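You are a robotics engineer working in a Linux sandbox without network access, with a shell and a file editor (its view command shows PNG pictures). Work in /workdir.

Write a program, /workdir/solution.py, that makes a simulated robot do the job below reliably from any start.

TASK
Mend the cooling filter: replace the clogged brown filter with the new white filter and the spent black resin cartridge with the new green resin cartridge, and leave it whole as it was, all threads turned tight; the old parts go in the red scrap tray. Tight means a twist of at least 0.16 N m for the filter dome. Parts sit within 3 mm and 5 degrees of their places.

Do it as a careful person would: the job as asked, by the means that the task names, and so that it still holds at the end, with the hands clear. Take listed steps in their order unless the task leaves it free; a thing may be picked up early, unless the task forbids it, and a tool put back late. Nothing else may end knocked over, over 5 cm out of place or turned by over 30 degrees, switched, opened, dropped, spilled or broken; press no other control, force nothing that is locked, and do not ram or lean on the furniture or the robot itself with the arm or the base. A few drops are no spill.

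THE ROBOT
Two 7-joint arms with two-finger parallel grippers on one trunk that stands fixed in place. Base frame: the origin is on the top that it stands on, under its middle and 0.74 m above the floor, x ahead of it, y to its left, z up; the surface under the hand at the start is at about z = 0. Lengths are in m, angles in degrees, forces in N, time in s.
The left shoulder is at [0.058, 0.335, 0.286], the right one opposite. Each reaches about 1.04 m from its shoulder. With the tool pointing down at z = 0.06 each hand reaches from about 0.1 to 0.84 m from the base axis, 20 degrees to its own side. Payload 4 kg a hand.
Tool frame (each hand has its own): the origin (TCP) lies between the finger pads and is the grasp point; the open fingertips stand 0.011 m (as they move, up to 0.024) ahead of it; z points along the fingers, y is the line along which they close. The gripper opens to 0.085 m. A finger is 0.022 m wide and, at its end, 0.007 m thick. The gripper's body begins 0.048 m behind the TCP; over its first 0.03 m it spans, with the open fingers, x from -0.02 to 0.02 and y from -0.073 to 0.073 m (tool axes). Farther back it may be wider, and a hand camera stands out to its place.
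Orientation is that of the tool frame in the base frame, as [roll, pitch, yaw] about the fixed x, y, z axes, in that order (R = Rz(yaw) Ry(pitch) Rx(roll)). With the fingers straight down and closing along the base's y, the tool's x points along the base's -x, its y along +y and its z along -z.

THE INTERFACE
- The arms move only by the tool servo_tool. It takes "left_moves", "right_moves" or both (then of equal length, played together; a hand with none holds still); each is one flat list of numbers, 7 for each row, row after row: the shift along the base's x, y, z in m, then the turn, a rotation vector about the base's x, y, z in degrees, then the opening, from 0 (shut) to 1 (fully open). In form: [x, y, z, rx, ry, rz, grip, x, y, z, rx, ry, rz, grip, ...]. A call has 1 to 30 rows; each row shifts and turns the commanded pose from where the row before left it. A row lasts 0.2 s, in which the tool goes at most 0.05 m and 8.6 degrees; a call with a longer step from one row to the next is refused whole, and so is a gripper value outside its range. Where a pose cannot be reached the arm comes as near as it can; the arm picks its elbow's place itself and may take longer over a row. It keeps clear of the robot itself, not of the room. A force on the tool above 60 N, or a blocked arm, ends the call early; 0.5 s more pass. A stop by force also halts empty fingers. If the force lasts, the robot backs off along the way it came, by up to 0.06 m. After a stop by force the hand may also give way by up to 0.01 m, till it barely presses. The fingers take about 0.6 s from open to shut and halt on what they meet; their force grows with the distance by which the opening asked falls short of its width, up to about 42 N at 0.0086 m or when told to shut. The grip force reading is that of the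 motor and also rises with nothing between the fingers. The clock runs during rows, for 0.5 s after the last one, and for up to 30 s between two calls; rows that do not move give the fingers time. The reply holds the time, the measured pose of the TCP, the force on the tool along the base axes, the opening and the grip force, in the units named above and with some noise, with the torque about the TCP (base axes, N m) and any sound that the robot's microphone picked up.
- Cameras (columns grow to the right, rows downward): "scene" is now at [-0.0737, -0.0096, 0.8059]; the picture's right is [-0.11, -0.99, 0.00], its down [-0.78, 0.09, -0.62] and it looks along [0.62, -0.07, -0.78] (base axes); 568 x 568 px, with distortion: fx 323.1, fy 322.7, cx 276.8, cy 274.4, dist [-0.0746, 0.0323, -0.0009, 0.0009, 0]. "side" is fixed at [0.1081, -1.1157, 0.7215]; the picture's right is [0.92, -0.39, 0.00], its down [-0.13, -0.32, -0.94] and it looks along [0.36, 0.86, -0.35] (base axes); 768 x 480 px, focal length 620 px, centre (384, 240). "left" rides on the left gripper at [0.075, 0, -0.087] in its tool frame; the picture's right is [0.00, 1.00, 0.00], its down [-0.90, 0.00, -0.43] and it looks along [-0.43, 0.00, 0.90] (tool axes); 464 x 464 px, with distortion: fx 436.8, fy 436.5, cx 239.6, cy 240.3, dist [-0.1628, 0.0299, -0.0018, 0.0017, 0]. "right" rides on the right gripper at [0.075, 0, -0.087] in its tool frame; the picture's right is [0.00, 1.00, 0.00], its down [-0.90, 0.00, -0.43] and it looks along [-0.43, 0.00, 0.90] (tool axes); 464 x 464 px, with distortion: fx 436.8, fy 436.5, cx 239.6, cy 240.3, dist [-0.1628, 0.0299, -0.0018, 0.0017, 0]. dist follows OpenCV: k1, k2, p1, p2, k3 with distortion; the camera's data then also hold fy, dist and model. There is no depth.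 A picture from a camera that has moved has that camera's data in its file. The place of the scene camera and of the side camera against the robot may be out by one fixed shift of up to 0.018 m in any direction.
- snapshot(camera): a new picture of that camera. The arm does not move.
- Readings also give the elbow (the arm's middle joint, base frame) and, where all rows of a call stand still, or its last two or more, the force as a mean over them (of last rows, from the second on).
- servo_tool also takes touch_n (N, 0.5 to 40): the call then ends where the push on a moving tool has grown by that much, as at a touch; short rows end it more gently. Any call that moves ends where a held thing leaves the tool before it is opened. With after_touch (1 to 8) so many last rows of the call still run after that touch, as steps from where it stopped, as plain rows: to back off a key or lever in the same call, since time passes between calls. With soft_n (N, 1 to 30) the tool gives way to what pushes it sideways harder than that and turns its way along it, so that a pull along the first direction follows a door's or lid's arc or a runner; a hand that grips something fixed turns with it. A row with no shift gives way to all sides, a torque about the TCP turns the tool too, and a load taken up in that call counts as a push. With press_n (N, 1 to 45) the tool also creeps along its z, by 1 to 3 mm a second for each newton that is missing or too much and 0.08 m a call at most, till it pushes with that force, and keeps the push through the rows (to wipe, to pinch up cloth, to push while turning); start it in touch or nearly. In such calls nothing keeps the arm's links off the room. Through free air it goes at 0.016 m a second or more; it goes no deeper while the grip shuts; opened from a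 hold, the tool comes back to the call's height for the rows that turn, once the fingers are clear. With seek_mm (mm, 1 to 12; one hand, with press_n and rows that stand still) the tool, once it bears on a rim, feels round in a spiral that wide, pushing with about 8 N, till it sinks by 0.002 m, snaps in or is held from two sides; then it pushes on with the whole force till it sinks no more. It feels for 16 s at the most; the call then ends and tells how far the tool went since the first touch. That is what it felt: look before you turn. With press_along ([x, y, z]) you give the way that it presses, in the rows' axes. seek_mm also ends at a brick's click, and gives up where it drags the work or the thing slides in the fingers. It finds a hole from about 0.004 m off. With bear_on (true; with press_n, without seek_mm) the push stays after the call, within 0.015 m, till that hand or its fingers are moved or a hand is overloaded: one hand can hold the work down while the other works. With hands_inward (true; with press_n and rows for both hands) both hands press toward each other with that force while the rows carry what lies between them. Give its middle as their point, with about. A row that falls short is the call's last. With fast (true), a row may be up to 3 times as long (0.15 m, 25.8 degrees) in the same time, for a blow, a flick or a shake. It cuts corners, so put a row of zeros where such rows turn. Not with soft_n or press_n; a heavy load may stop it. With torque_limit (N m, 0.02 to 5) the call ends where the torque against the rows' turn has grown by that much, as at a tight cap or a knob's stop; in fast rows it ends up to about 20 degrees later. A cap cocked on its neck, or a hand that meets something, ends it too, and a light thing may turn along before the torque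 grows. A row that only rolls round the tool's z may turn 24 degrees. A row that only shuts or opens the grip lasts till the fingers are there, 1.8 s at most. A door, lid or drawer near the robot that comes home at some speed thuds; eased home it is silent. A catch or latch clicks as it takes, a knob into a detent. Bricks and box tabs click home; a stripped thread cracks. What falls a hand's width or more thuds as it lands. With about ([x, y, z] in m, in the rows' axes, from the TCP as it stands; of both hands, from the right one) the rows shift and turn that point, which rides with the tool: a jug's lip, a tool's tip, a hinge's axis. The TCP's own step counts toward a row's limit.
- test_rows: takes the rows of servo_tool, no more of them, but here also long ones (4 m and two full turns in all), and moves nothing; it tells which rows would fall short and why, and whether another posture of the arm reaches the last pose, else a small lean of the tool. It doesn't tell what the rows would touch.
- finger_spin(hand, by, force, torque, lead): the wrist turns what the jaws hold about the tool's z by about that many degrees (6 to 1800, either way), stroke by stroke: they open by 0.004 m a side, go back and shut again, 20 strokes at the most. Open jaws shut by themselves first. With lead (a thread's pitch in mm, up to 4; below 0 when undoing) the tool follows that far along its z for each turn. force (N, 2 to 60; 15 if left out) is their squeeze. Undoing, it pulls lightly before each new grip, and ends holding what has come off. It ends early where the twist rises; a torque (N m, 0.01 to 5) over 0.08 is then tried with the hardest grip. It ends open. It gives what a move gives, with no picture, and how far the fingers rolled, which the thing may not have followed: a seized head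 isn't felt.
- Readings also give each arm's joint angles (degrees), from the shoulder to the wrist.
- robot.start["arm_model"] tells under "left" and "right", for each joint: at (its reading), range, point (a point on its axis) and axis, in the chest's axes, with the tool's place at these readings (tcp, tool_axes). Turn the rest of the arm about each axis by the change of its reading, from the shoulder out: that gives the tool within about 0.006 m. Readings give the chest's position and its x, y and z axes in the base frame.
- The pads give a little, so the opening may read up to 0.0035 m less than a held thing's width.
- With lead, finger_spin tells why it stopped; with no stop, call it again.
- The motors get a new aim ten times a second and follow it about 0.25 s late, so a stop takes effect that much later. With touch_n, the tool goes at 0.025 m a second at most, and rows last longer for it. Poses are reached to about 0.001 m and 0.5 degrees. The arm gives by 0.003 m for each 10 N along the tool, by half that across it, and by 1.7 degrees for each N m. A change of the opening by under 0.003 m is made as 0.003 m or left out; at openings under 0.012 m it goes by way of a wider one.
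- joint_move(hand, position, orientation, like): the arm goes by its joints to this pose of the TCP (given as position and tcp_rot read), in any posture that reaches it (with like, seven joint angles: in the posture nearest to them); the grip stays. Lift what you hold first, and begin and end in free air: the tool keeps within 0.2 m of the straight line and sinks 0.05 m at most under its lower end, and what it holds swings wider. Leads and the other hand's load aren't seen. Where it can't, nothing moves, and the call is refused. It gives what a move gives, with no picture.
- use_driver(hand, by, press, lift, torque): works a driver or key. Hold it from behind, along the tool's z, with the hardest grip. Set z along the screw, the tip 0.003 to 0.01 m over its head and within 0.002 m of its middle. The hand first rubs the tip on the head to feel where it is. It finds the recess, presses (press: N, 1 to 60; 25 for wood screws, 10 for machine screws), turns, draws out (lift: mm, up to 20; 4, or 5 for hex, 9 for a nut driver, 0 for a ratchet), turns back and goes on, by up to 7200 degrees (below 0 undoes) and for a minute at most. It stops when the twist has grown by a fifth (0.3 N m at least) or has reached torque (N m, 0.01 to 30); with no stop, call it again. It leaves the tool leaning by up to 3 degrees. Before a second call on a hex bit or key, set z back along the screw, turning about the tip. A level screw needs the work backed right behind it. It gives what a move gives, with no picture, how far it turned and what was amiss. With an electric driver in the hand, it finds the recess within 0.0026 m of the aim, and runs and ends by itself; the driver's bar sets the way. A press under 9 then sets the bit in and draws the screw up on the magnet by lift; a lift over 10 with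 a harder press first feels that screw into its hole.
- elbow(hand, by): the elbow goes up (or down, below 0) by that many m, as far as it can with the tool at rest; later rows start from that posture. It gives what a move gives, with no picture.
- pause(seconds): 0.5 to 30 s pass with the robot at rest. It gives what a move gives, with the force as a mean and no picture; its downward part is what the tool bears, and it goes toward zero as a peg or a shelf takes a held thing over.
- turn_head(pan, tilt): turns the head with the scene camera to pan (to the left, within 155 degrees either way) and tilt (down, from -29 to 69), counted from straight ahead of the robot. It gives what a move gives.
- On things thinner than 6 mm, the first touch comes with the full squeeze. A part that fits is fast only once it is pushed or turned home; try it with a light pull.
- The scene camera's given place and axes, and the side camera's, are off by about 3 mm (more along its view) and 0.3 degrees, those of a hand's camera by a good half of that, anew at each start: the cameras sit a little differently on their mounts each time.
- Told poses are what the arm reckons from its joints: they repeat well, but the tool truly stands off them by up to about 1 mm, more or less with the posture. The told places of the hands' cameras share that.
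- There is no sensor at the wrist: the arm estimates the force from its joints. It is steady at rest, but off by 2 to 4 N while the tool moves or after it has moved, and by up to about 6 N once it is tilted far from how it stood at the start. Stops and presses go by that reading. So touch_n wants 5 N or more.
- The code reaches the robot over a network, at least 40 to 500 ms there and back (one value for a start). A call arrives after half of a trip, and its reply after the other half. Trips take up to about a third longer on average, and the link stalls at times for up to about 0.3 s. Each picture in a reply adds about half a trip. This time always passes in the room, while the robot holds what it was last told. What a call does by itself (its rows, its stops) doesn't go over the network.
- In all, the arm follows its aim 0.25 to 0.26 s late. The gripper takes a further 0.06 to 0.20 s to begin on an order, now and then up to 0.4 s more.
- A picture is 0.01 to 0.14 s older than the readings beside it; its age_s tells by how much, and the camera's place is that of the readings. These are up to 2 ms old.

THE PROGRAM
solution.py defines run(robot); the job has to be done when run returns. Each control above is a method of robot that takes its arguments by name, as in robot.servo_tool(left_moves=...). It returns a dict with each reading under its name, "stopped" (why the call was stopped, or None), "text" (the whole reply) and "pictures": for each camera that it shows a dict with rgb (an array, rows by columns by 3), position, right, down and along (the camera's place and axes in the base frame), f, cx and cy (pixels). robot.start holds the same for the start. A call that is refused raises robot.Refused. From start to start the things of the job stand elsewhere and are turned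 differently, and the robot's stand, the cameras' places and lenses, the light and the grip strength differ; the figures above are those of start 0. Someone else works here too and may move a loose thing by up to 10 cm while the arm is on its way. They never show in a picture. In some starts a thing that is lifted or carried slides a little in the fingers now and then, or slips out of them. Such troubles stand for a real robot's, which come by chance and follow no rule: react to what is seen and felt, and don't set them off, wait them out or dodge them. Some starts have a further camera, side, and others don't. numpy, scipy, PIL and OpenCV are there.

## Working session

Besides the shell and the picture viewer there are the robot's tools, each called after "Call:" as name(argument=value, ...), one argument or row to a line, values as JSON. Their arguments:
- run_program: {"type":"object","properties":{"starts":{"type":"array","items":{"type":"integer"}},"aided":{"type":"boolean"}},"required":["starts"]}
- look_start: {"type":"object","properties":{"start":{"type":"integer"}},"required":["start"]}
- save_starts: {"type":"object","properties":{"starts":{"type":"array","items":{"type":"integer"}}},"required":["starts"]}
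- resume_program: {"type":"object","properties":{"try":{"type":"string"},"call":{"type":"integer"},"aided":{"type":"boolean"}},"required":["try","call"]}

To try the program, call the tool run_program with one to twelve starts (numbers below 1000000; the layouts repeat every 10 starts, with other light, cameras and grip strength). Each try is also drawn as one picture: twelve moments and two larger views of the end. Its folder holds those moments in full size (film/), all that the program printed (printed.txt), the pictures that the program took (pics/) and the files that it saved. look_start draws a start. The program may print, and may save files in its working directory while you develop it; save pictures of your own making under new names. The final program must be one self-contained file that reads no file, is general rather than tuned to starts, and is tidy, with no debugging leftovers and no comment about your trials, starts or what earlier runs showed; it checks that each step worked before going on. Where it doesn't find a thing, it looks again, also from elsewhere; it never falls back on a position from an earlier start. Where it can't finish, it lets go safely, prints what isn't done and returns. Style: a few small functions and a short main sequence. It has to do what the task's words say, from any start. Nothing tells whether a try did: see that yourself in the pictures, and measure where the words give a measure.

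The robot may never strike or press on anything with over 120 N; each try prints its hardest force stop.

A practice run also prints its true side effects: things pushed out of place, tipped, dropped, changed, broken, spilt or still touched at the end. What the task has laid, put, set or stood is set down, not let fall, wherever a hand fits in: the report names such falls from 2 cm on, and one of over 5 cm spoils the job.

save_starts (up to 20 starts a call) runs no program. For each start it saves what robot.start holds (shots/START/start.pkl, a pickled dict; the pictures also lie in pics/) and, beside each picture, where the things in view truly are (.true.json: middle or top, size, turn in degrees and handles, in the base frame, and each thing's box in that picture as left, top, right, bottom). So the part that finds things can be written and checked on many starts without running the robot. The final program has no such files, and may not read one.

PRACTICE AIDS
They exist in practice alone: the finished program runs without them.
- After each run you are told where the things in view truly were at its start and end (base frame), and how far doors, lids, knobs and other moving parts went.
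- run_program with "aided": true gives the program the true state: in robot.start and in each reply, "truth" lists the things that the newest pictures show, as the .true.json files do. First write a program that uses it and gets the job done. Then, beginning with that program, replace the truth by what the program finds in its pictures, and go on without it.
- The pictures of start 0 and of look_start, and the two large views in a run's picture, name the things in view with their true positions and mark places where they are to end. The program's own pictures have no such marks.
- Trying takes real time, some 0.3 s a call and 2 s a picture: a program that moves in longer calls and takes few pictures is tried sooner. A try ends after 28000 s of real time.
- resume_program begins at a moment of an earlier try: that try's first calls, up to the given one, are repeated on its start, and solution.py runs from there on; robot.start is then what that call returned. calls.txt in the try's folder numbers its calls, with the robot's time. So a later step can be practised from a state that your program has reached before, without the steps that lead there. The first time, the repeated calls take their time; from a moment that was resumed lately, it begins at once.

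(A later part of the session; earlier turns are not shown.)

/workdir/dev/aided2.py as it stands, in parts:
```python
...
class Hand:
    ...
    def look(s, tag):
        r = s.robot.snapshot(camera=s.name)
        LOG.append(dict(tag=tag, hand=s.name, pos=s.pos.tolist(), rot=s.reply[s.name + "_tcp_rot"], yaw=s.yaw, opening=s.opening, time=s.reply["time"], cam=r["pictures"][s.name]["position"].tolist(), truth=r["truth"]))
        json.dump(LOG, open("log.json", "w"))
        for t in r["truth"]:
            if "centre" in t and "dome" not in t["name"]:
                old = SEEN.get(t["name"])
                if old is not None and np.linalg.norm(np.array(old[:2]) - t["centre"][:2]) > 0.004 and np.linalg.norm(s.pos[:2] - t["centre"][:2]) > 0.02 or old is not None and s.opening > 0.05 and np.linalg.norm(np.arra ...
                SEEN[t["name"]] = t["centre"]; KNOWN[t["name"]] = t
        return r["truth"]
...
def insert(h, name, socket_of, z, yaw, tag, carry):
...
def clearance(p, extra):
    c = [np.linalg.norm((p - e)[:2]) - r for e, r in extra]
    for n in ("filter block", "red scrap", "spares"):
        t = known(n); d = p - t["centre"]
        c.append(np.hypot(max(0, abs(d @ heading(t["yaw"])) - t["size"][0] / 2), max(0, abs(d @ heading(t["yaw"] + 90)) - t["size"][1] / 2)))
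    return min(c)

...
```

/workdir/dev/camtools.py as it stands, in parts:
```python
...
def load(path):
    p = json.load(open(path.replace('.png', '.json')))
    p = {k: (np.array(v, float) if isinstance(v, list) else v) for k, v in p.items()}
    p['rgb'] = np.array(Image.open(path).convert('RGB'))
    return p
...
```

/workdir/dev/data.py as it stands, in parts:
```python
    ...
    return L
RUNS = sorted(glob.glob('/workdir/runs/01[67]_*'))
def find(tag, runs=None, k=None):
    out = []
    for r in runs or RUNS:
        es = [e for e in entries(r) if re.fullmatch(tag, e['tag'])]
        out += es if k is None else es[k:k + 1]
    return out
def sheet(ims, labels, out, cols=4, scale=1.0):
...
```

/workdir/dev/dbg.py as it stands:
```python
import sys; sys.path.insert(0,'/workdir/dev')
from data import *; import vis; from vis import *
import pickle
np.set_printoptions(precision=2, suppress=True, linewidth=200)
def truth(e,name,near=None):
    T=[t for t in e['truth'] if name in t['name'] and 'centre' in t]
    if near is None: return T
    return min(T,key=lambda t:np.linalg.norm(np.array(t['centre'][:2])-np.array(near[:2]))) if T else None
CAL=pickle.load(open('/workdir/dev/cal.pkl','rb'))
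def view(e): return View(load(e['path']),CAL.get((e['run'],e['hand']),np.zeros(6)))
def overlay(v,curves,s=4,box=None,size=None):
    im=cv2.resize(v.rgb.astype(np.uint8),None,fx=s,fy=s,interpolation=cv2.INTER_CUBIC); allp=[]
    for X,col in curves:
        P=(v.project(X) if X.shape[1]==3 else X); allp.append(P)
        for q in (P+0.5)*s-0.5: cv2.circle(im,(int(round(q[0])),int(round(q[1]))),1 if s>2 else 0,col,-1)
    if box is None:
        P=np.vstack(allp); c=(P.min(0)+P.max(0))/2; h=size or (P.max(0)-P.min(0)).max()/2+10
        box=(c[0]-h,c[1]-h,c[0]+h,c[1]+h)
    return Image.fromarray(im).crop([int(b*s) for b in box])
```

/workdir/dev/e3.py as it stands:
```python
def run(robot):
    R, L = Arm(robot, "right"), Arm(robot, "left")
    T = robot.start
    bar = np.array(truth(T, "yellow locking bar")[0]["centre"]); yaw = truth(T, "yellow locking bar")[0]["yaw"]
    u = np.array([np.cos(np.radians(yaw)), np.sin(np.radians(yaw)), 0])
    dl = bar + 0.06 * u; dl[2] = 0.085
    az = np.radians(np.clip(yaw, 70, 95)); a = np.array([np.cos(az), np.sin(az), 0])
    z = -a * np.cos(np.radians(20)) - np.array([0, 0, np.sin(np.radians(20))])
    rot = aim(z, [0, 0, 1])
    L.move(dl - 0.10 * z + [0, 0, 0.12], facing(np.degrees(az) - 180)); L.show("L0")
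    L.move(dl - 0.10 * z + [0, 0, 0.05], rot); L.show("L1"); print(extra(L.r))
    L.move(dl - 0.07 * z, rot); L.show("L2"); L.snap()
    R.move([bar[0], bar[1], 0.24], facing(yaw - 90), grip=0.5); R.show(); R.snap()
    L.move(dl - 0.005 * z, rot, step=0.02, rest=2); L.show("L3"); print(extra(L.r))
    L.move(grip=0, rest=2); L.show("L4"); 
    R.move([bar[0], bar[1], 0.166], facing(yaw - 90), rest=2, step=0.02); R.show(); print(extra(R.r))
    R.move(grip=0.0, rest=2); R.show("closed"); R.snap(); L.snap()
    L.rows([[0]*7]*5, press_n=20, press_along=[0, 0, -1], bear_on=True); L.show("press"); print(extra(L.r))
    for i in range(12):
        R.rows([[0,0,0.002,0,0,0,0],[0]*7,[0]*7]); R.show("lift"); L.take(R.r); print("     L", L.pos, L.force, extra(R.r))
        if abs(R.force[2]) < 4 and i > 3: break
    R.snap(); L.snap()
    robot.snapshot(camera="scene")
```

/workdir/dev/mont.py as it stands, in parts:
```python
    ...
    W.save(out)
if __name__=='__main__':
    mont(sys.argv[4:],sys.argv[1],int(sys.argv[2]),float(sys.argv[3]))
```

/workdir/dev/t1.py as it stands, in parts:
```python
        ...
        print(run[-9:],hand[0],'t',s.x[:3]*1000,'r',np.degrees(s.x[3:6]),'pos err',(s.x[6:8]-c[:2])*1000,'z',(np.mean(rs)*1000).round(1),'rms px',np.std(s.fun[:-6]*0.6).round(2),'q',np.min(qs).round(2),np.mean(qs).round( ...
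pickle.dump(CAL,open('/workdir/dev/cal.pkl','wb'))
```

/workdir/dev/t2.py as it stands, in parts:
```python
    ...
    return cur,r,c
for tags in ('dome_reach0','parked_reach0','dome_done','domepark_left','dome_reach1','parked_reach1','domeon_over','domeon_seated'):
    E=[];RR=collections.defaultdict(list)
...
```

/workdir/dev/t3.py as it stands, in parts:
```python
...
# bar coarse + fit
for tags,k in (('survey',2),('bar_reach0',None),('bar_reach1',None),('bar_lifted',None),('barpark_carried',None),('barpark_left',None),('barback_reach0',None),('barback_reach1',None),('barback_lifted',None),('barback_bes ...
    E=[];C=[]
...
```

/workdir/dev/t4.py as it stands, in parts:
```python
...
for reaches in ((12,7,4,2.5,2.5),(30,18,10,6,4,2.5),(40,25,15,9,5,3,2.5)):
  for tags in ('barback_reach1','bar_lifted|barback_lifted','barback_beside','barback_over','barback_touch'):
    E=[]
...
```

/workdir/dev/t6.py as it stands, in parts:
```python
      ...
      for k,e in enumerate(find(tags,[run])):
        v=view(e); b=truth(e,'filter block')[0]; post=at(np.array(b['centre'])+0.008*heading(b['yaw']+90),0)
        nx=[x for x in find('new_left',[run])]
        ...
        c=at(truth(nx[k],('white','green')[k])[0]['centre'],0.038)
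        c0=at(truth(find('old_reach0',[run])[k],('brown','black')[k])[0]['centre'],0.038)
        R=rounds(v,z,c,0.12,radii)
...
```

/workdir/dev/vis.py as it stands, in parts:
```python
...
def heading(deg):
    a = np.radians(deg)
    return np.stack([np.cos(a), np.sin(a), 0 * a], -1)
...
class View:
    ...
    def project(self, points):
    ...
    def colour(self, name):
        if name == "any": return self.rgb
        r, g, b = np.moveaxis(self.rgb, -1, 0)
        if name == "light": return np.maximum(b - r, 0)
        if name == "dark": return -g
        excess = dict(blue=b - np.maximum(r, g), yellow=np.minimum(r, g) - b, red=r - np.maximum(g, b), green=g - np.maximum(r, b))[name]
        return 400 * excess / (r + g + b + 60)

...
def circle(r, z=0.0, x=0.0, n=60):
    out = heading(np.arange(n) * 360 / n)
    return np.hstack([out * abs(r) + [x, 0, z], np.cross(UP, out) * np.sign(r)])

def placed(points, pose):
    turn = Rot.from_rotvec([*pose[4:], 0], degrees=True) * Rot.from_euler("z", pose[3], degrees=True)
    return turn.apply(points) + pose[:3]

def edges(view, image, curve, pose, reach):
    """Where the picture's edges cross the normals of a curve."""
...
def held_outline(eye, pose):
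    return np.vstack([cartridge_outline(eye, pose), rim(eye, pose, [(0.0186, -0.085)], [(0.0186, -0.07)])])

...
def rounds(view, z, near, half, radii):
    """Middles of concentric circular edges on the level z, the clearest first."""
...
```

View /workdir/tmp/a.png

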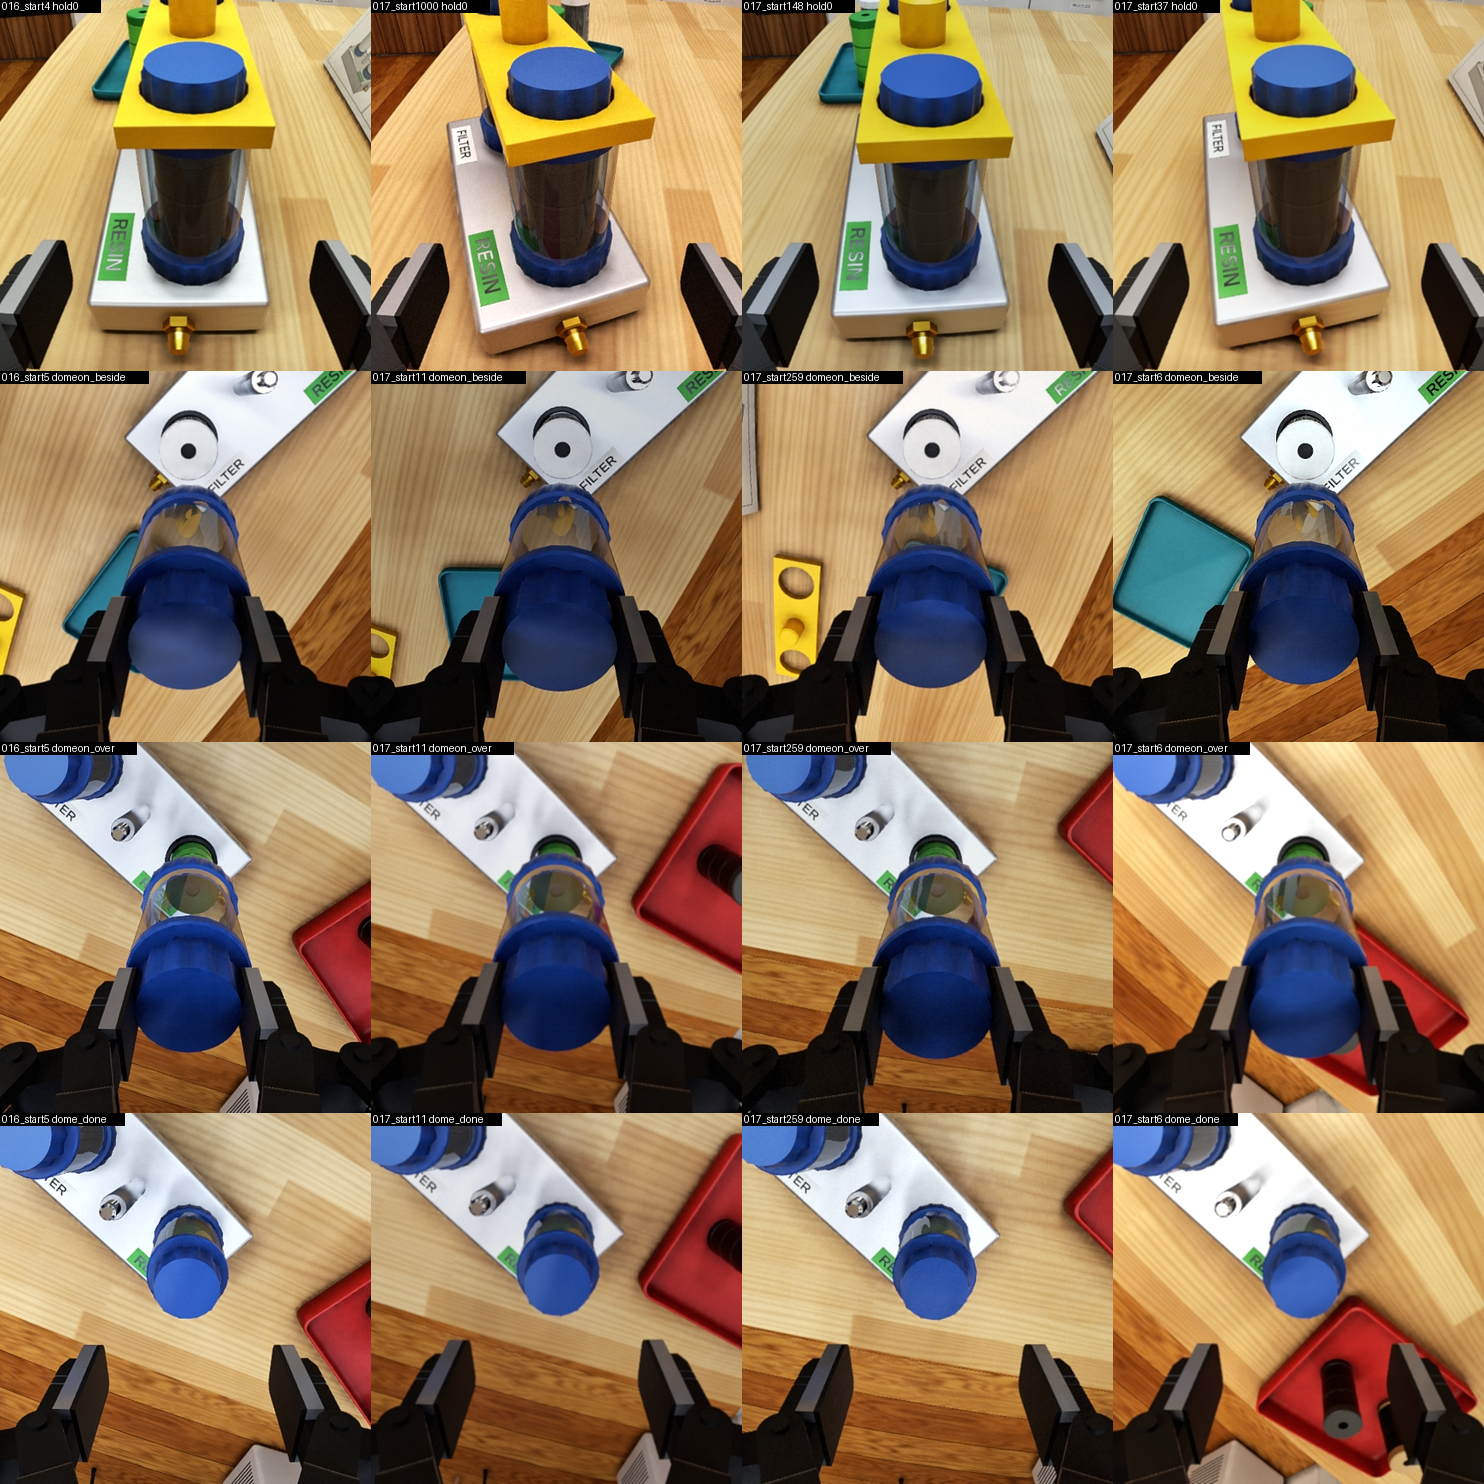

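```bash
cd /workdir/dev && python -c "
from dbg import *
ims=[];labs=[]
for tag,k,name in (('new_over',0,'white'),('new_over',1,'green'),('scrap_carried',0,'brown'),('new_reach0',0,'white'),('new_reach0',1,'green'),('scrap_left',1,'black')):
  e=find(tag,k=k)[7]; v=view(e); d=truth(e,name,e['pos']); pose=np.array([*d['centre'][:2],d['foot_top_z'][1],0,0,0])
  p2,q=fit(v,'any',held_outline,pose,[.003,.003,.005,0,0,0],(8,5,3,2.5))
  ims.append(overlay(v,[(placed(held_outline(v.eye,pose)[:,:3],pose),(255,0,0)),(placed(held_outline(v.eye,p2)[:,:3],p2),(0,255,255))],s=4).resize((520,520),Image.LANCZOS)); labs.append(e['run']+' '+tag+str(((p2-pose)[:3]*1000).round(1)))
sheet(ims,labs,'/workdir/tmp/a.png',cols=3)
"
```

```text
(no output)
```

View /workdir/tmp/a.png

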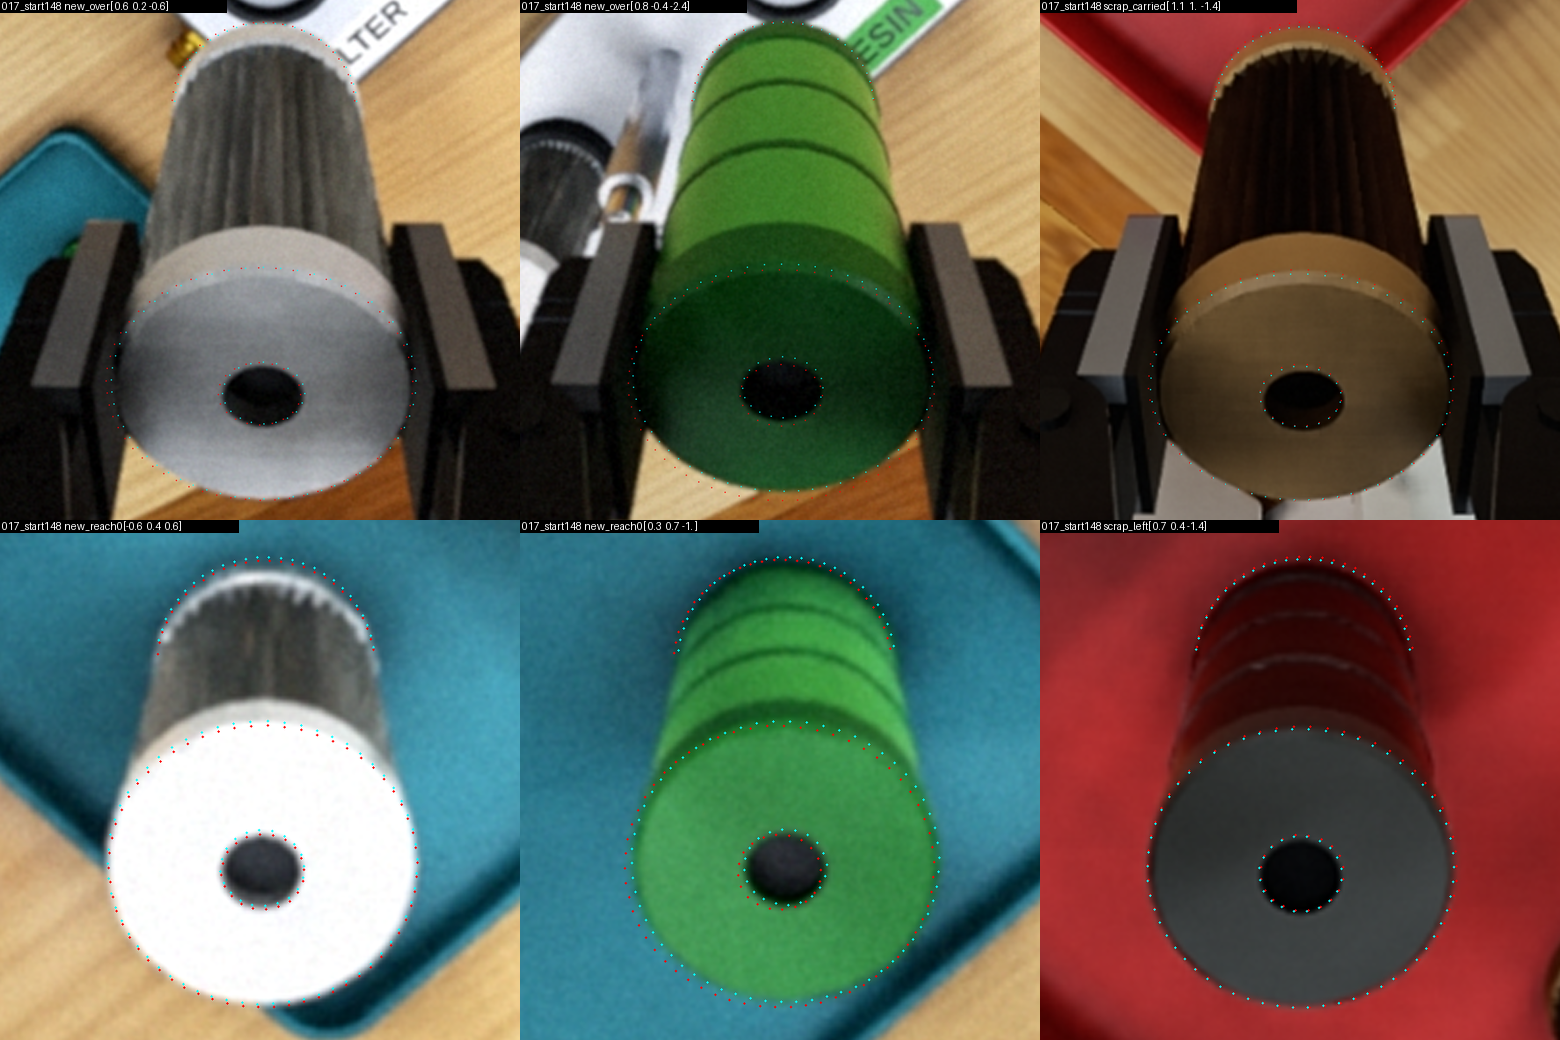

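```bash
cd /workdir/dev && cat > t8.py <<'EOF'
from dbg import *
def fit2(views, colour, outline, pose, slack, first_reach=0.004):
    images = [cv2.GaussianBlur(v.colour(colour), None, 0.7) for v in views]
    first, slack = np.array(pose, float), np.array(slack, float)
    pose, free = first.copy(), np.flatnonzero(slack)
    widest = first_reach * views[-1].picture["f"] / np.linalg.norm(views[-1].eye - pose[:3])
    for reach in (*np.geomspace(max(widest,4), 2.5, 5), 2.5):
        curves = [outline(v.eye, pose) for v in views]
        found, normal, clear = map(np.concatenate, zip(*(edges(*x, pose, reach) for x in zip(views, images, curves))))
        miss = lambda p: ((np.vstack([v.project(placed(c[:, :3], p)) for v, c in zip(views, curves)]) - found) * normal).sum(1)
        for _ in range(4):
            error = miss(pose)
            slope = np.column_stack([(miss(pose + 1e-3 * slack * np.eye(6)[k]) - error) / 1e-3 for k in free])
            weight = 0.2 * clear / (1 + (error / (0.25 * reach)) ** 2) ** 2
            pull = slope.T @ (weight * error) + (pose - first)[free] / slack[free]
            pose[free] -= slack[free] * np.linalg.solve(slope.T * weight @ slope + np.eye(len(free)), pull)
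    return pose, np.mean(clear & (abs(miss(pose)) < 1.2))
if __name__=='__main__':
  rng=np.random.default_rng(0)
  for r,z0,rd in ((0.0186,0,0.005),(0.0182,-0.0004,0.0049),(0.0180,0,0.0049)):
   for base in (0,1):
    def outl(eye,pose):
        o=[circle(r,z0),circle(rd,n=20)]
        if base: o.append(rim(eye,pose,[(0.0185,-0.085)],[(0.0185,-0.07)]))
        return np.vstack(o)
    for tag,names in (('new',('white','green')),('old',('brown','black'))):
      for use in ((0,),(0,1)):
        E=[]
        for k,name in enumerate(names):
          for e0,e1 in zip(find(tag+'_reach0',k=k),find(tag+'_reach1',k=k)):
            d=truth(e0,name,e0['pos']); c=np.array([*d['centre'][:2],d['foot_top_z'][1]]); vs=[view(e0),view(e1)]
            z=c[2]+rng.uniform(-0.004,0.004); R=rounds(vs[0],z,c,0.03,(0.0186,0.005))
            g=np.r_[R[0][0],0,0,0]
            pose,q=fit2([vs[i] for i in use],'any',outl,g,[.005,.005,.005,0,0,0])
            o=heading(e0['yaw']); l=heading(e0['yaw']+90)
            E.append([(pose[:3]-c)@o*1000,(pose[:3]-c)@l*1000,(pose[2]-c[2])*1000,q,R[0][1]])
        E=np.array(E); print(r,base,tag,use,'mean',E.mean(0),'sd',E.std(0),'max',abs(E).max(0)[:3],'minq',E.min(0)[3:])
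EOF
time python t8.py
```

```text
0.0186 0 new (0,) mean [ 0.25 -0.14 -1.14  0.9   0.9 ] sd [1.08 0.47 2.   0.05 0.04] max [3.13 1.27 7.44] minq [0.79 0.82]
0.0186 0 new (0, 1) mean [ 0.07 -0.12 -0.94  0.79  0.9 ] sd [0.47 0.39 0.39 0.06 0.04] max [0.97 1.14 2.2 ] minq [0.54 0.82]
0.0186 0 old (0,) mean [ 0.41 -0.05 -1.18  0.81  0.82] sd [0.73 0.49 0.95 0.06 0.07] max [3.31 0.95 5.81] minq [0.7  0.59]
0.0186 0 old (0, 1) mean [ 0.36  0.03 -1.02  0.73  0.83] sd [0.45 0.5  0.24 0.04 0.06] max [1.03 1.37 1.49] minq [0.66 0.61]
0.0186 1 new (0,) mean [ 0.31 -0.13 -1.25  0.83  0.9 ] sd [1.06 0.46 2.06 0.08 0.04] max [3.42 1.25 7.84] minq [0.69 0.82]
0.0186 1 new (0, 1) mean [ 0.26 -0.11 -1.1   0.76  0.89] sd [0.68 0.38 0.53 0.05 0.04] max [2.9  1.14 3.31] minq [0.56 0.79]
0.0186 1 old (0,) mean [ 0.9  -0.03 -1.98  0.73  0.83] sd [0.88 0.48 1.25 0.05 0.07] max [3.28 0.97 4.96] minq [0.62 0.62]
0.0186 1 old (0, 1) mean [ 0.39  0.03 -1.04  0.64  0.83] sd [0.45 0.51 0.27 0.04 0.07] max [1.06 1.37 1.56] minq [0.57 0.59]
0.0182 0 new (0,) mean [-0.92 -0.13  1.92  0.93  0.89] sd [1.39 0.47 2.64 0.04 0.03] max [2.46 1.23 5.19] minq [0.81 0.83]
0.0182 0 new (0, 1) mean [-0.33 -0.12  0.32  0.71  0.89] sd [0.88 0.38 0.81 0.07 0.04] max [2.43 1.14 1.79] minq [0.56 0.81]
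0.0182 0 old (0,) mean [-0.47  0.01  1.45  0.82  0.83] sd [0.96 0.48 1.61 0.07 0.06] max [2.13 1.01 2.93] minq [0.65 0.61]
0.0182 0 old (0, 1) mean [ 0.27  0.04 -0.02  0.69  0.83] sd [0.62 0.5  0.54 0.07 0.07] max [1.21 1.25 1.34] minq [0.54 0.59]
0.0182 1 new (0,) mean [-0.67 -0.16  1.45  0.79  0.9 ] sd [1.23 0.48 2.42 0.05 0.04] max [2.57 1.19 5.38] minq [0.73 0.84]
0.0182 1 new (0, 1) mean [ 0.21 -0.14 -0.16  0.69  0.89] sd [0.47 0.4  0.34 0.05 0.04] max [1.27 1.12 0.88] minq [0.61 0.79]
0.0182 1 old (0,) mean [0.2  0.04 0.28 0.74 0.83] sd [1.31 0.51 2.25 0.08 0.07] max [2.69 1.09 3.16] minq [0.59 0.6 ]
0.0182 1 old (0, 1) mean [ 0.32  0.03 -0.06  0.62  0.83] sd [0.61 0.49 0.6  0.05 0.06] max [1.26 1.26 1.59] minq [0.5  0.62]
0.018 0 new (0,) mean [-1.41 -0.12  2.74  0.89  0.9 ] sd [1.49 0.45 2.85 0.04 0.04] max [3.22 1.25 5.26] minq [0.82 0.81]
0.018 0 new (0, 1) mean [ 0.16 -0.12 -0.31  0.7   0.9 ] sd [1.22 0.4  1.   0.12 0.04] max [3.26 1.19 2.24] minq [0.46 0.83]
0.018 0 old (0,) mean [-0.16  0.03  0.86  0.82  0.83] sd [1.48 0.49 2.5  0.08 0.06] max [2.84 1.04 4.2 ] minq [0.53 0.62]
0.018 0 old (0, 1) mean [ 0.84  0.04 -0.72  0.75  0.83] sd [0.57 0.49 0.44 0.08 0.07] max [1.8  1.17 1.48] minq [0.56 0.61]
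0.018 1 new (0,) mean [-0.52 -0.15  1.25  0.78  0.9 ] sd [1.51 0.5  2.69 0.12 0.04] max [3.17 1.23 5.93] minq [0.55 0.82]
0.018 1 new (0, 1) mean [ 0.49 -0.16 -0.53  0.73  0.9 ] sd [0.46 0.42 0.41 0.07 0.04] max [1.42 1.14 1.54] minq [0.62 0.83]
0.018 1 old (0,) mean [0.09 0.02 0.37 0.78 0.83] sd [1.64 0.49 2.9  0.06 0.06] max [3.02 0.99 4.46] minq [0.61 0.61]
0.018 1 old (0, 1) mean [ 0.39  0.03 -0.34  0.64  0.82] sd [1.04 0.48 0.96 0.09 0.06] max [2.13 1.16 1.95] minq [0.45 0.61]
real	0m34.671s
user	0m33.014s
sys	0m0.892s
```

```bash
cd /workdir/dev && python -c "
from dbg import *
ims=[];labs=[]
es=find('survey')[::3][:6]+find('survey')[1::3][6:12]+find('domepark_carried')[::6]+find('barpark_carried')[::3]
for e in es:
    v=view(e); v.rgb=cv2.GaussianBlur(v.rgb,None,1.5); y=v.colour('yellow'); r=v.colour('red')
    m=(y>12)&(y<75)&(r<65)
    im=v.rgb.copy(); im[~m]=im[~m]*0.3+np.array([170,0,170]); ims.append(im.astype(np.uint8)); labs.append(e['run']+' %d %d'%(np.median(y[:250]),np.median(r[:250])))
sheet(ims,labs,'/workdir/tmp/a.png',cols=6,scale=0.55)
"
```

```text
(no output)
```

View /workdir/tmp/a.png

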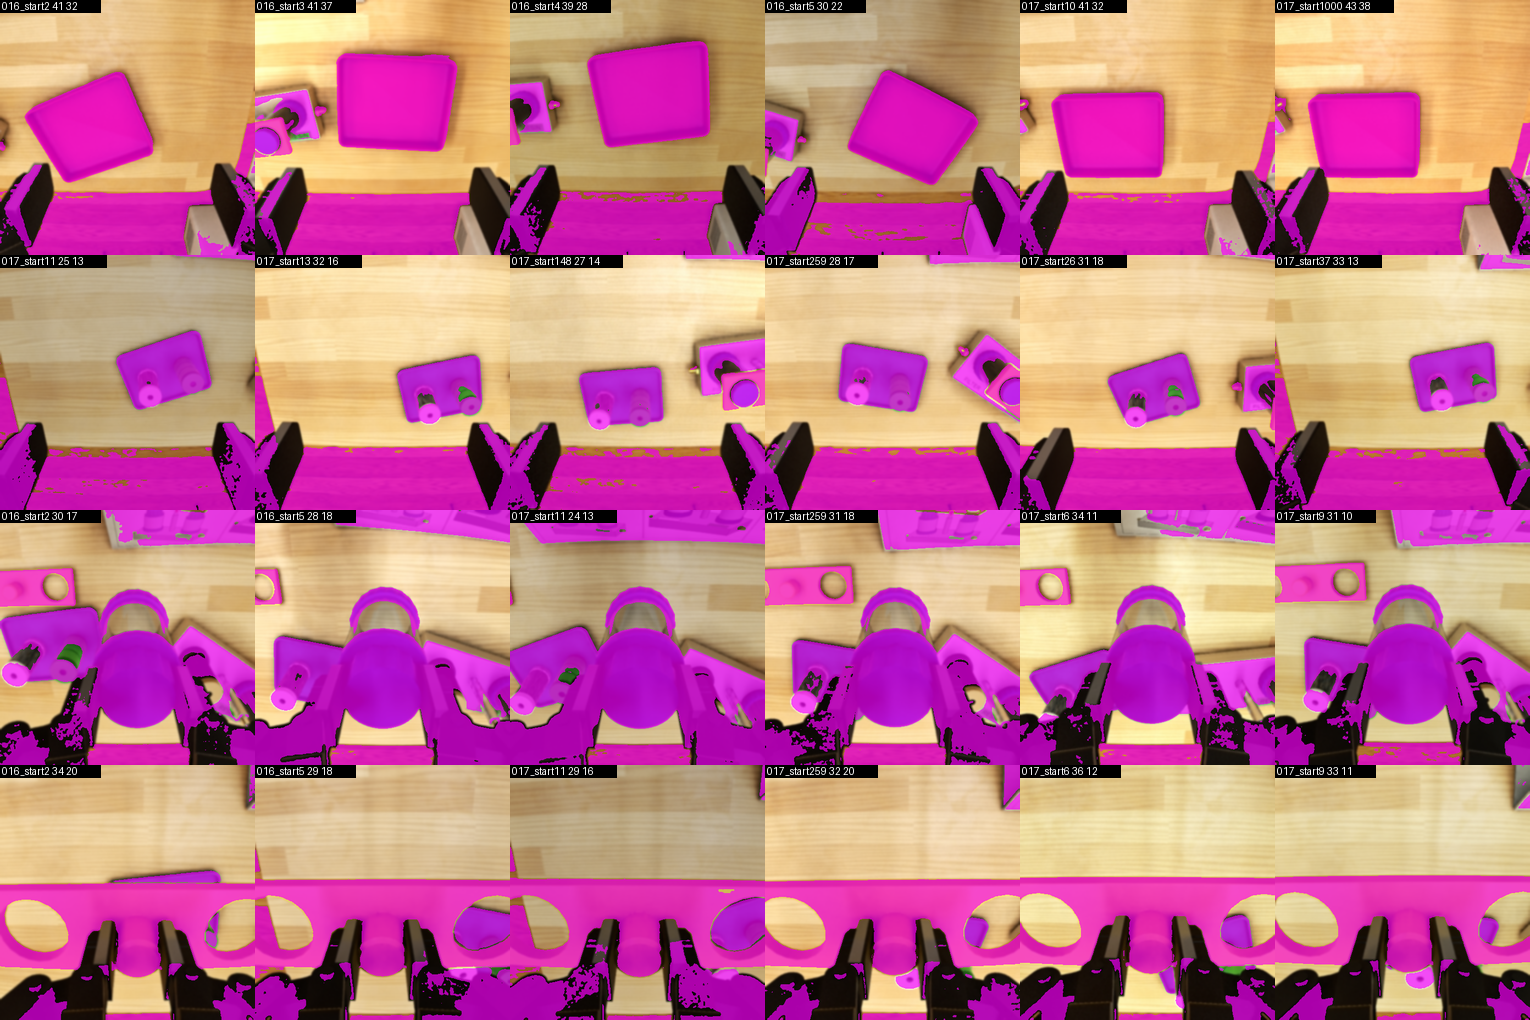

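View /workdir/start0/pics/000_side.png

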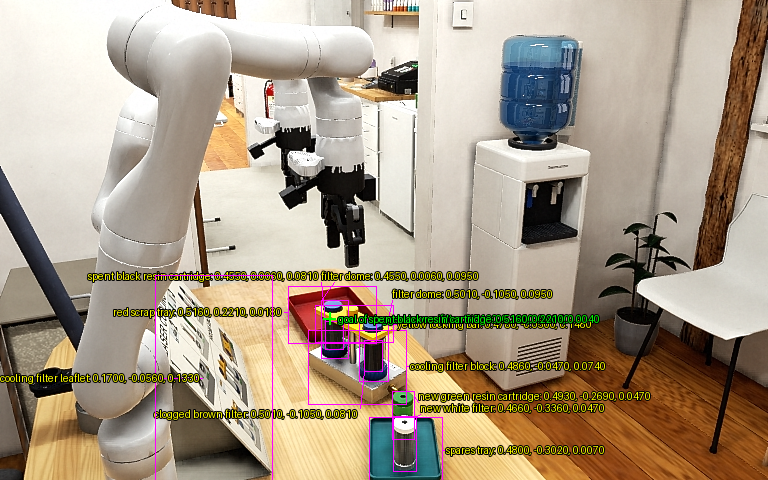

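```bash
mkdir -p /workdir/dev && cd /workdir/dev && cat > final.py <<'EOF'
"""Mend the cooling filter: bar off, domes off, cartridges changed, domes on tight, bar on.

The hand cameras find the parts; touch, twist and sound tell when a part is home.
Lengths are in metres and angles in degrees. A pose is the x, y, z of the middle of a
thing's top, and the yaw of a hand that takes it; a long thing lies across that yaw.
"""
from contextlib import contextmanager, suppress
from functools import partial

import cv2
import numpy as np
from scipy.optimize import least_squares
from scipy.spatial.transform import Rotation as Rot

UP = np.array([0.0, 0.0, 1.0])
STILL = [0.0] * 6
WIDE = 0.085
TRIES = 4
LOOK_HEIGHT = 0.34
LOOKOUTS = [(0, 0), (-0.08, 0), (-0.04, -0.13), (-0.04, 0.13), (0.06, 0)]

# The make of the filter: heights above the table, spacing and thread.
TRAY_FLOOR, TRAY_RIM, BLOCK_TOP = 0.004, 0.035, 0.038
DOME_TIGHT, DOME_LOOSE, BAR_HOME = 0.151, 0.160, 0.165
SOCKET_OFFSET, PITCH, THREAD = 0.06, 0.003, 1080
STROKE = 230


class Stuck(Exception):
    """A step can't be finished."""


class Dropped(Stuck):
    """The held part has left the fingers."""


# ---------------------------------------------------------------- geometry

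def heading(yaw):
    angle = np.radians(yaw)
    return np.stack([np.cos(angle), np.sin(angle), 0 * angle], -1)


def at(place, z):
    return np.array([place[0], place[1], z])


def apart(a, b):
    return np.hypot(a[0] - b[0], a[1] - b[1])


def wrap(angle, period=360):
    return (angle + period / 2) % period - period / 2


def attitude(yaw, lean=0.0):
    """The tool's turn: fingers down, camera toward the robot at yaw 0."""
    return Rot.from_euler("ZY", [yaw, lean + 180], degrees=True)


def placed(points, pose):
    return points @ np.array([heading(pose[3]), heading(pose[3] + 90), UP]) + pose[:3]


def circle(radius, z=0.0, y=0.0, count=60):
    """Rows of point and tangent round a disc, or round a hole if the radius is negative."""
    out = heading(np.arange(count) * 360 / count)
    return np.hstack([out * abs(radius) + [0, y, z], np.cross(UP, out) * np.sign(radius)])


def silhouette(eye, rings, hiding=()):
    """The arcs of stacked rings (radius, height) that no other ring covers."""
    arcs = []
    for radius, z in rings:
        arc = circle(radius, z)
        for other, level in (*rings, *hiding):
            crossing = eye + (arc[:, :3] - eye) * (level - eye[2]) / (z - eye[2])
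            arc = arc[np.hypot(crossing[:, 0], crossing[:, 1]) > other - 1e-5]
        arcs.append(arc)
    return np.vstack(arcs)


# ---------------------------------------------------------------- pictures

class View:
    """A picture and its camera, corrected by the error of the camera's mount."""

    def __init__(self, picture, error):
        axes = np.column_stack([picture[key] for key in ("right", "down", "along")])
        self.picture = picture
        self.eye = np.asarray(picture["position"]) + axes @ error[:3]
        self.axes = axes @ Rot.from_rotvec(error[3:]).as_matrix()
        self.rgb = np.asarray(picture["rgb"], np.float32)

    def project(self, points):
        lens = self.picture
        ray = (points - self.eye) @ self.axes
        x, y = np.moveaxis(np.clip(ray[..., :2] / np.maximum(ray[..., 2:], 1e-3), -1, 1), -1, 0)
        k1, k2, p1, p2, k3 = lens.get("dist", np.zeros(5))
        r = x * x + y * y
        scale = 1 + r * (k1 + r * (k2 + r * k3))
        u = x * scale + 2 * p1 * x * y + p2 * (r + 2 * x * x)
        v = y * scale + 2 * p2 * x * y + p1 * (r + 2 * y * y)
        return np.stack([lens["f"] * u + lens["cx"], lens.get("fy", lens["f"]) * v + lens["cy"]], -1)

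    def colour(self, name, blur=0.7):
        """How much each pixel has of that colour."""
        rgb = cv2.GaussianBlur(self.rgb, None, blur)
        r, g, b = np.moveaxis(rgb, -1, 0)
        scale = 400 / (r + g + b + 60)
        return {"any": rgb, "light": g, "dark": -g, "lit blue": np.maximum(b - r, 0),
                "blue": scale * (b - np.maximum(r, g)), "red": scale * (r - np.maximum(g, b)),
                "yellow": scale * (np.minimum(r, g) - b)}[name]

    def plan(self, image, z, near, half):
        """The image redrawn from straight above on the level z, a cell to the millimetre."""
        steps = np.arange(-half, half, 0.001)
        grid = np.stack(np.meshgrid(near[0] + steps, near[1] + steps, [z], indexing="ij"), -1)[:, :, 0]
        return grid, sample(image, self.project(grid))

    def tint(self, middle):
        """The name of the colour of a round top."""
        r, g, b = np.median(sample(self.rgb, self.project(middle + circle(0.012)[None, :, :3]))[0], 0)
        shades = {"blue": b > 1.3 * max(r, g), "green": g > 1.25 * max(r, b),
                  "brown": r > 1.4 * b and r > 60, "white": min(r, g, b) > 95, "black": max(r, g, b) <= 95}
        return next((name for name, fits in shades.items() if fits), None)


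def sample(image, pixels):
    return cv2.remap(image, pixels.astype(np.float32), None, cv2.INTER_LINEAR, borderValue=[np.nan] * 3)


def rounds(view, z, near, radii, clearness, half=0.14):
    """The middles of concentric round edges on the level z, the nearest first."""
    grid, rgb = view.plan(np.log(view.rgb + 25), z, near, half + 0.03)
    gx, gy = np.nan_to_num(np.gradient(cv2.GaussianBlur(rgb, None, 0.8), axis=(0, 1)))
    turn = ((gx + 1j * gy) ** 2).sum(2) / ((gx ** 2 + gy ** 2).sum(2) + 0.002)
    steps = np.arange(-26, 27) / 1000
    spot = steps[:, None] + 1j * steps
    rings = [np.exp(-0.5 * ((abs(spot) - radius) / 0.0007) ** 2) for radius in radii]
    kernel = np.mean([ring / ring.sum() for ring in rings], 0) * np.exp(2j * np.angle(spot))
    score = cv2.filter2D(turn.real, -1, kernel.real) + cv2.filter2D(turn.imag, -1, kernel.imag)
    peaks = (score == cv2.dilate(score, np.ones((21, 21)))) & (score > clearness)
    return sorted(grid[peaks], key=partial(apart, near))


def patches(view, colour, level, z, near, size):
    """The poses of oblong patches of a colour and about that size on the level z, the nearest first."""
    grid, values = view.plan(view.colour(colour, 1), z, near, 0.3)
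    mask = cv2.morphologyEx(np.uint8(values > level), cv2.MORPH_OPEN, np.ones((3, 3)))
    mask = cv2.morphologyEx(mask, cv2.MORPH_CLOSE, np.ones((15, 15)))
    poses = []
    for contour in cv2.findContours(mask, cv2.RETR_EXTERNAL, cv2.CHAIN_APPROX_SIMPLE)[0]:
        (x, y), (a, b), angle = cv2.minAreaRect(np.float32(contour[:, 0, ::-1]))
        if np.allclose(np.sort([a, b]) / 1000, size, rtol=0, atol=0.022):
            poses.append(np.r_[grid[0, 0] + [x / 1000, y / 1000, 0], wrap(angle + 90 * (a > b), 180)])
    return sorted(poses, key=partial(apart, near))


def edges(view, image, curve, pose, reach):
    """Where edges cross a curve's normals: pixels, normals and strengths, nan off the picture."""
    pixels = view.project(placed(curve[:, :3], pose))
    along = view.project(placed(curve[:, :3] + 1e-4 * curve[:, 3:], pose)) - pixels
    along /= np.linalg.norm(along, axis=1, keepdims=True) + 1e-9
    normal = along[:, ::-1] * [-1, 1]
    steps = np.arange(-reach - 1, reach + 1.1, 0.5)
    lines = pixels[:, None] + steps[:, None] * normal[:, None]
    profile = np.mean([sample(image, lines + side * along[:, None]) for side in (-1, 0, 1)], 0)
    drop = profile[:, :-4] - profile[:, 4:]
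    drop = np.nan_to_num(np.linalg.norm(drop, axis=2) if drop.ndim == 3 else drop)
    peaks = (drop[:, 1:-1] >= drop[:, :-2]) & (drop[:, 1:-1] > drop[:, 2:])
    merit = peaks * np.sqrt(np.maximum(drop[:, 1:-1], 0)) * np.exp(-0.5 * (steps[3:-3] / reach) ** 2)
    best = merit.argmax(1) + 1
    a, b, c = (drop[np.arange(len(best)), best + k] for k in (-1, 0, 1))
    offset = steps[best + 2] + 0.25 * np.clip((a - c) / np.minimum(a - 2 * b + c, -1e-6), -1, 1)
    shown = ((pixels > 0) & (pixels < image.shape[1::-1])).all(1)
    return pixels + offset[:, None] * normal, normal, np.where(shown, b * (merit.max(1) > 0), np.nan)


def fit(views, shape, guess, slack, capture=0.004):
    """The pose at which a shape's outline lies on edges in all views, and the share that does."""
    images = [view.colour(shape.colour) for view in views]
    pose, slack = np.array(guess, float), np.array(slack, float)
    free = np.flatnonzero(slack)
    widest = max(4, capture * views[-1].picture["f"] / np.linalg.norm(views[-1].eye - pose[:3]))
    for reach in (*np.geomspace(widest, 2.5, 5), 2.5):
        curves = [shape.outline(placed(view.eye - pose[:3], np.r_[0, 0, 0, -pose[3]])) for view in views]
        seen = [edges(*each, pose, reach) for each in zip(views, images, curves)]
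        found, normal, strength = map(np.concatenate, zip(*seen))

        def misses(trial):
            pixels = [view.project(placed(curve[:, :3], trial)) for view, curve in zip(views, curves)]
            return ((np.vstack(pixels) - found) * normal).sum(1)

        for _ in range(4):
            error = misses(pose)
            slope = np.column_stack([misses(pose + 1e-3 * step) - error for step in np.diag(slack)[free]]) / 1e-3
            weight = 0.2 * (strength > 12) / (1 + (4 * error / reach) ** 2) ** 2
            pull = slope.T @ (weight * error) + (pose - guess)[free] / slack[free]
            pose[free] -= slack[free] * np.linalg.solve(slope.T * weight @ slope + np.eye(len(free)), pull)
    hits = np.split((strength > 12) & (abs(misses(pose)) < 1.5), np.cumsum([len(c) for c in curves])[:-1])
    return pose, min(hit.sum() / max(np.isfinite(each[2]).sum(), 20) for hit, each in zip(hits, seen))


# ---------------------------------------------------------------- things

class Thing:
    """Something to look for, with the pose at which it was last seen."""
    levels = ()       # other heights at which its top may be
    yaw_slack = 0     # 0 for round things
    match = 0.5       # the share of its outline that has to show

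    def __init__(self, name, pose, tint=None):
        self.name, self.pose, self.tint = name, np.array(pose, float), tint

    def guesses(self, view, z):
        middles = rounds(view, z, self.pose, self.radii, self.clearness)
        return [np.r_[middle, self.pose[3]] for middle in middles if view.tint(middle) == self.tint]

    def find(self, view):
        for z in (self.pose[2], *self.levels):
            for guess in self.guesses(view, z):
                pose, match = fit([view], self, guess, [0.005, 0.005, 0, self.yaw_slack])
                if match > self.match:
                    return pose
        return None


class Cap(Thing):
    """The top of a screwed-down dome."""
    colour, radii, clearness = "lit blue", [0.0185], 0.45

    def outline(self, eye):
        return circle(0.0185)


class Block(Thing):
    """The filter block, known by its two caps."""
    colour = Cap.colour
    yaw_slack = 5

    def outline(self, eye):
        return np.vstack([circle(0.0185, y=side * SOCKET_OFFSET) for side in (-1, 1)])

    def guesses(self, view, z):
        caps = [m for m in rounds(view, z, self.pose, Cap.radii, Cap.clearness, 0.25) if view.tint(m) == "blue"]
        return [np.r_[(a + b) / 2, np.degrees(np.arctan2(a[0] - b[0], b[1] - a[1]))] for a in caps for b in caps
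                if b[1] > a[1] and abs(apart(a, b) - 2 * SOCKET_OFFSET) < 0.008]

    def socket(self, side, z):
        """The pose above the left (1) or right (-1) socket, for a hand of that side."""
        return np.r_[at(placed(np.array([0, side * SOCKET_OFFSET, 0]), self.pose), z), self.pose[3] + side * 45]


class Socket(Thing):
    """An empty threaded neck."""
    colour = "dark"

    def outline(self, eye):
        return np.vstack([silhouette(eye, [(0.0228, 0.011), (0.0228, 0)]), circle(0.005, count=20)])

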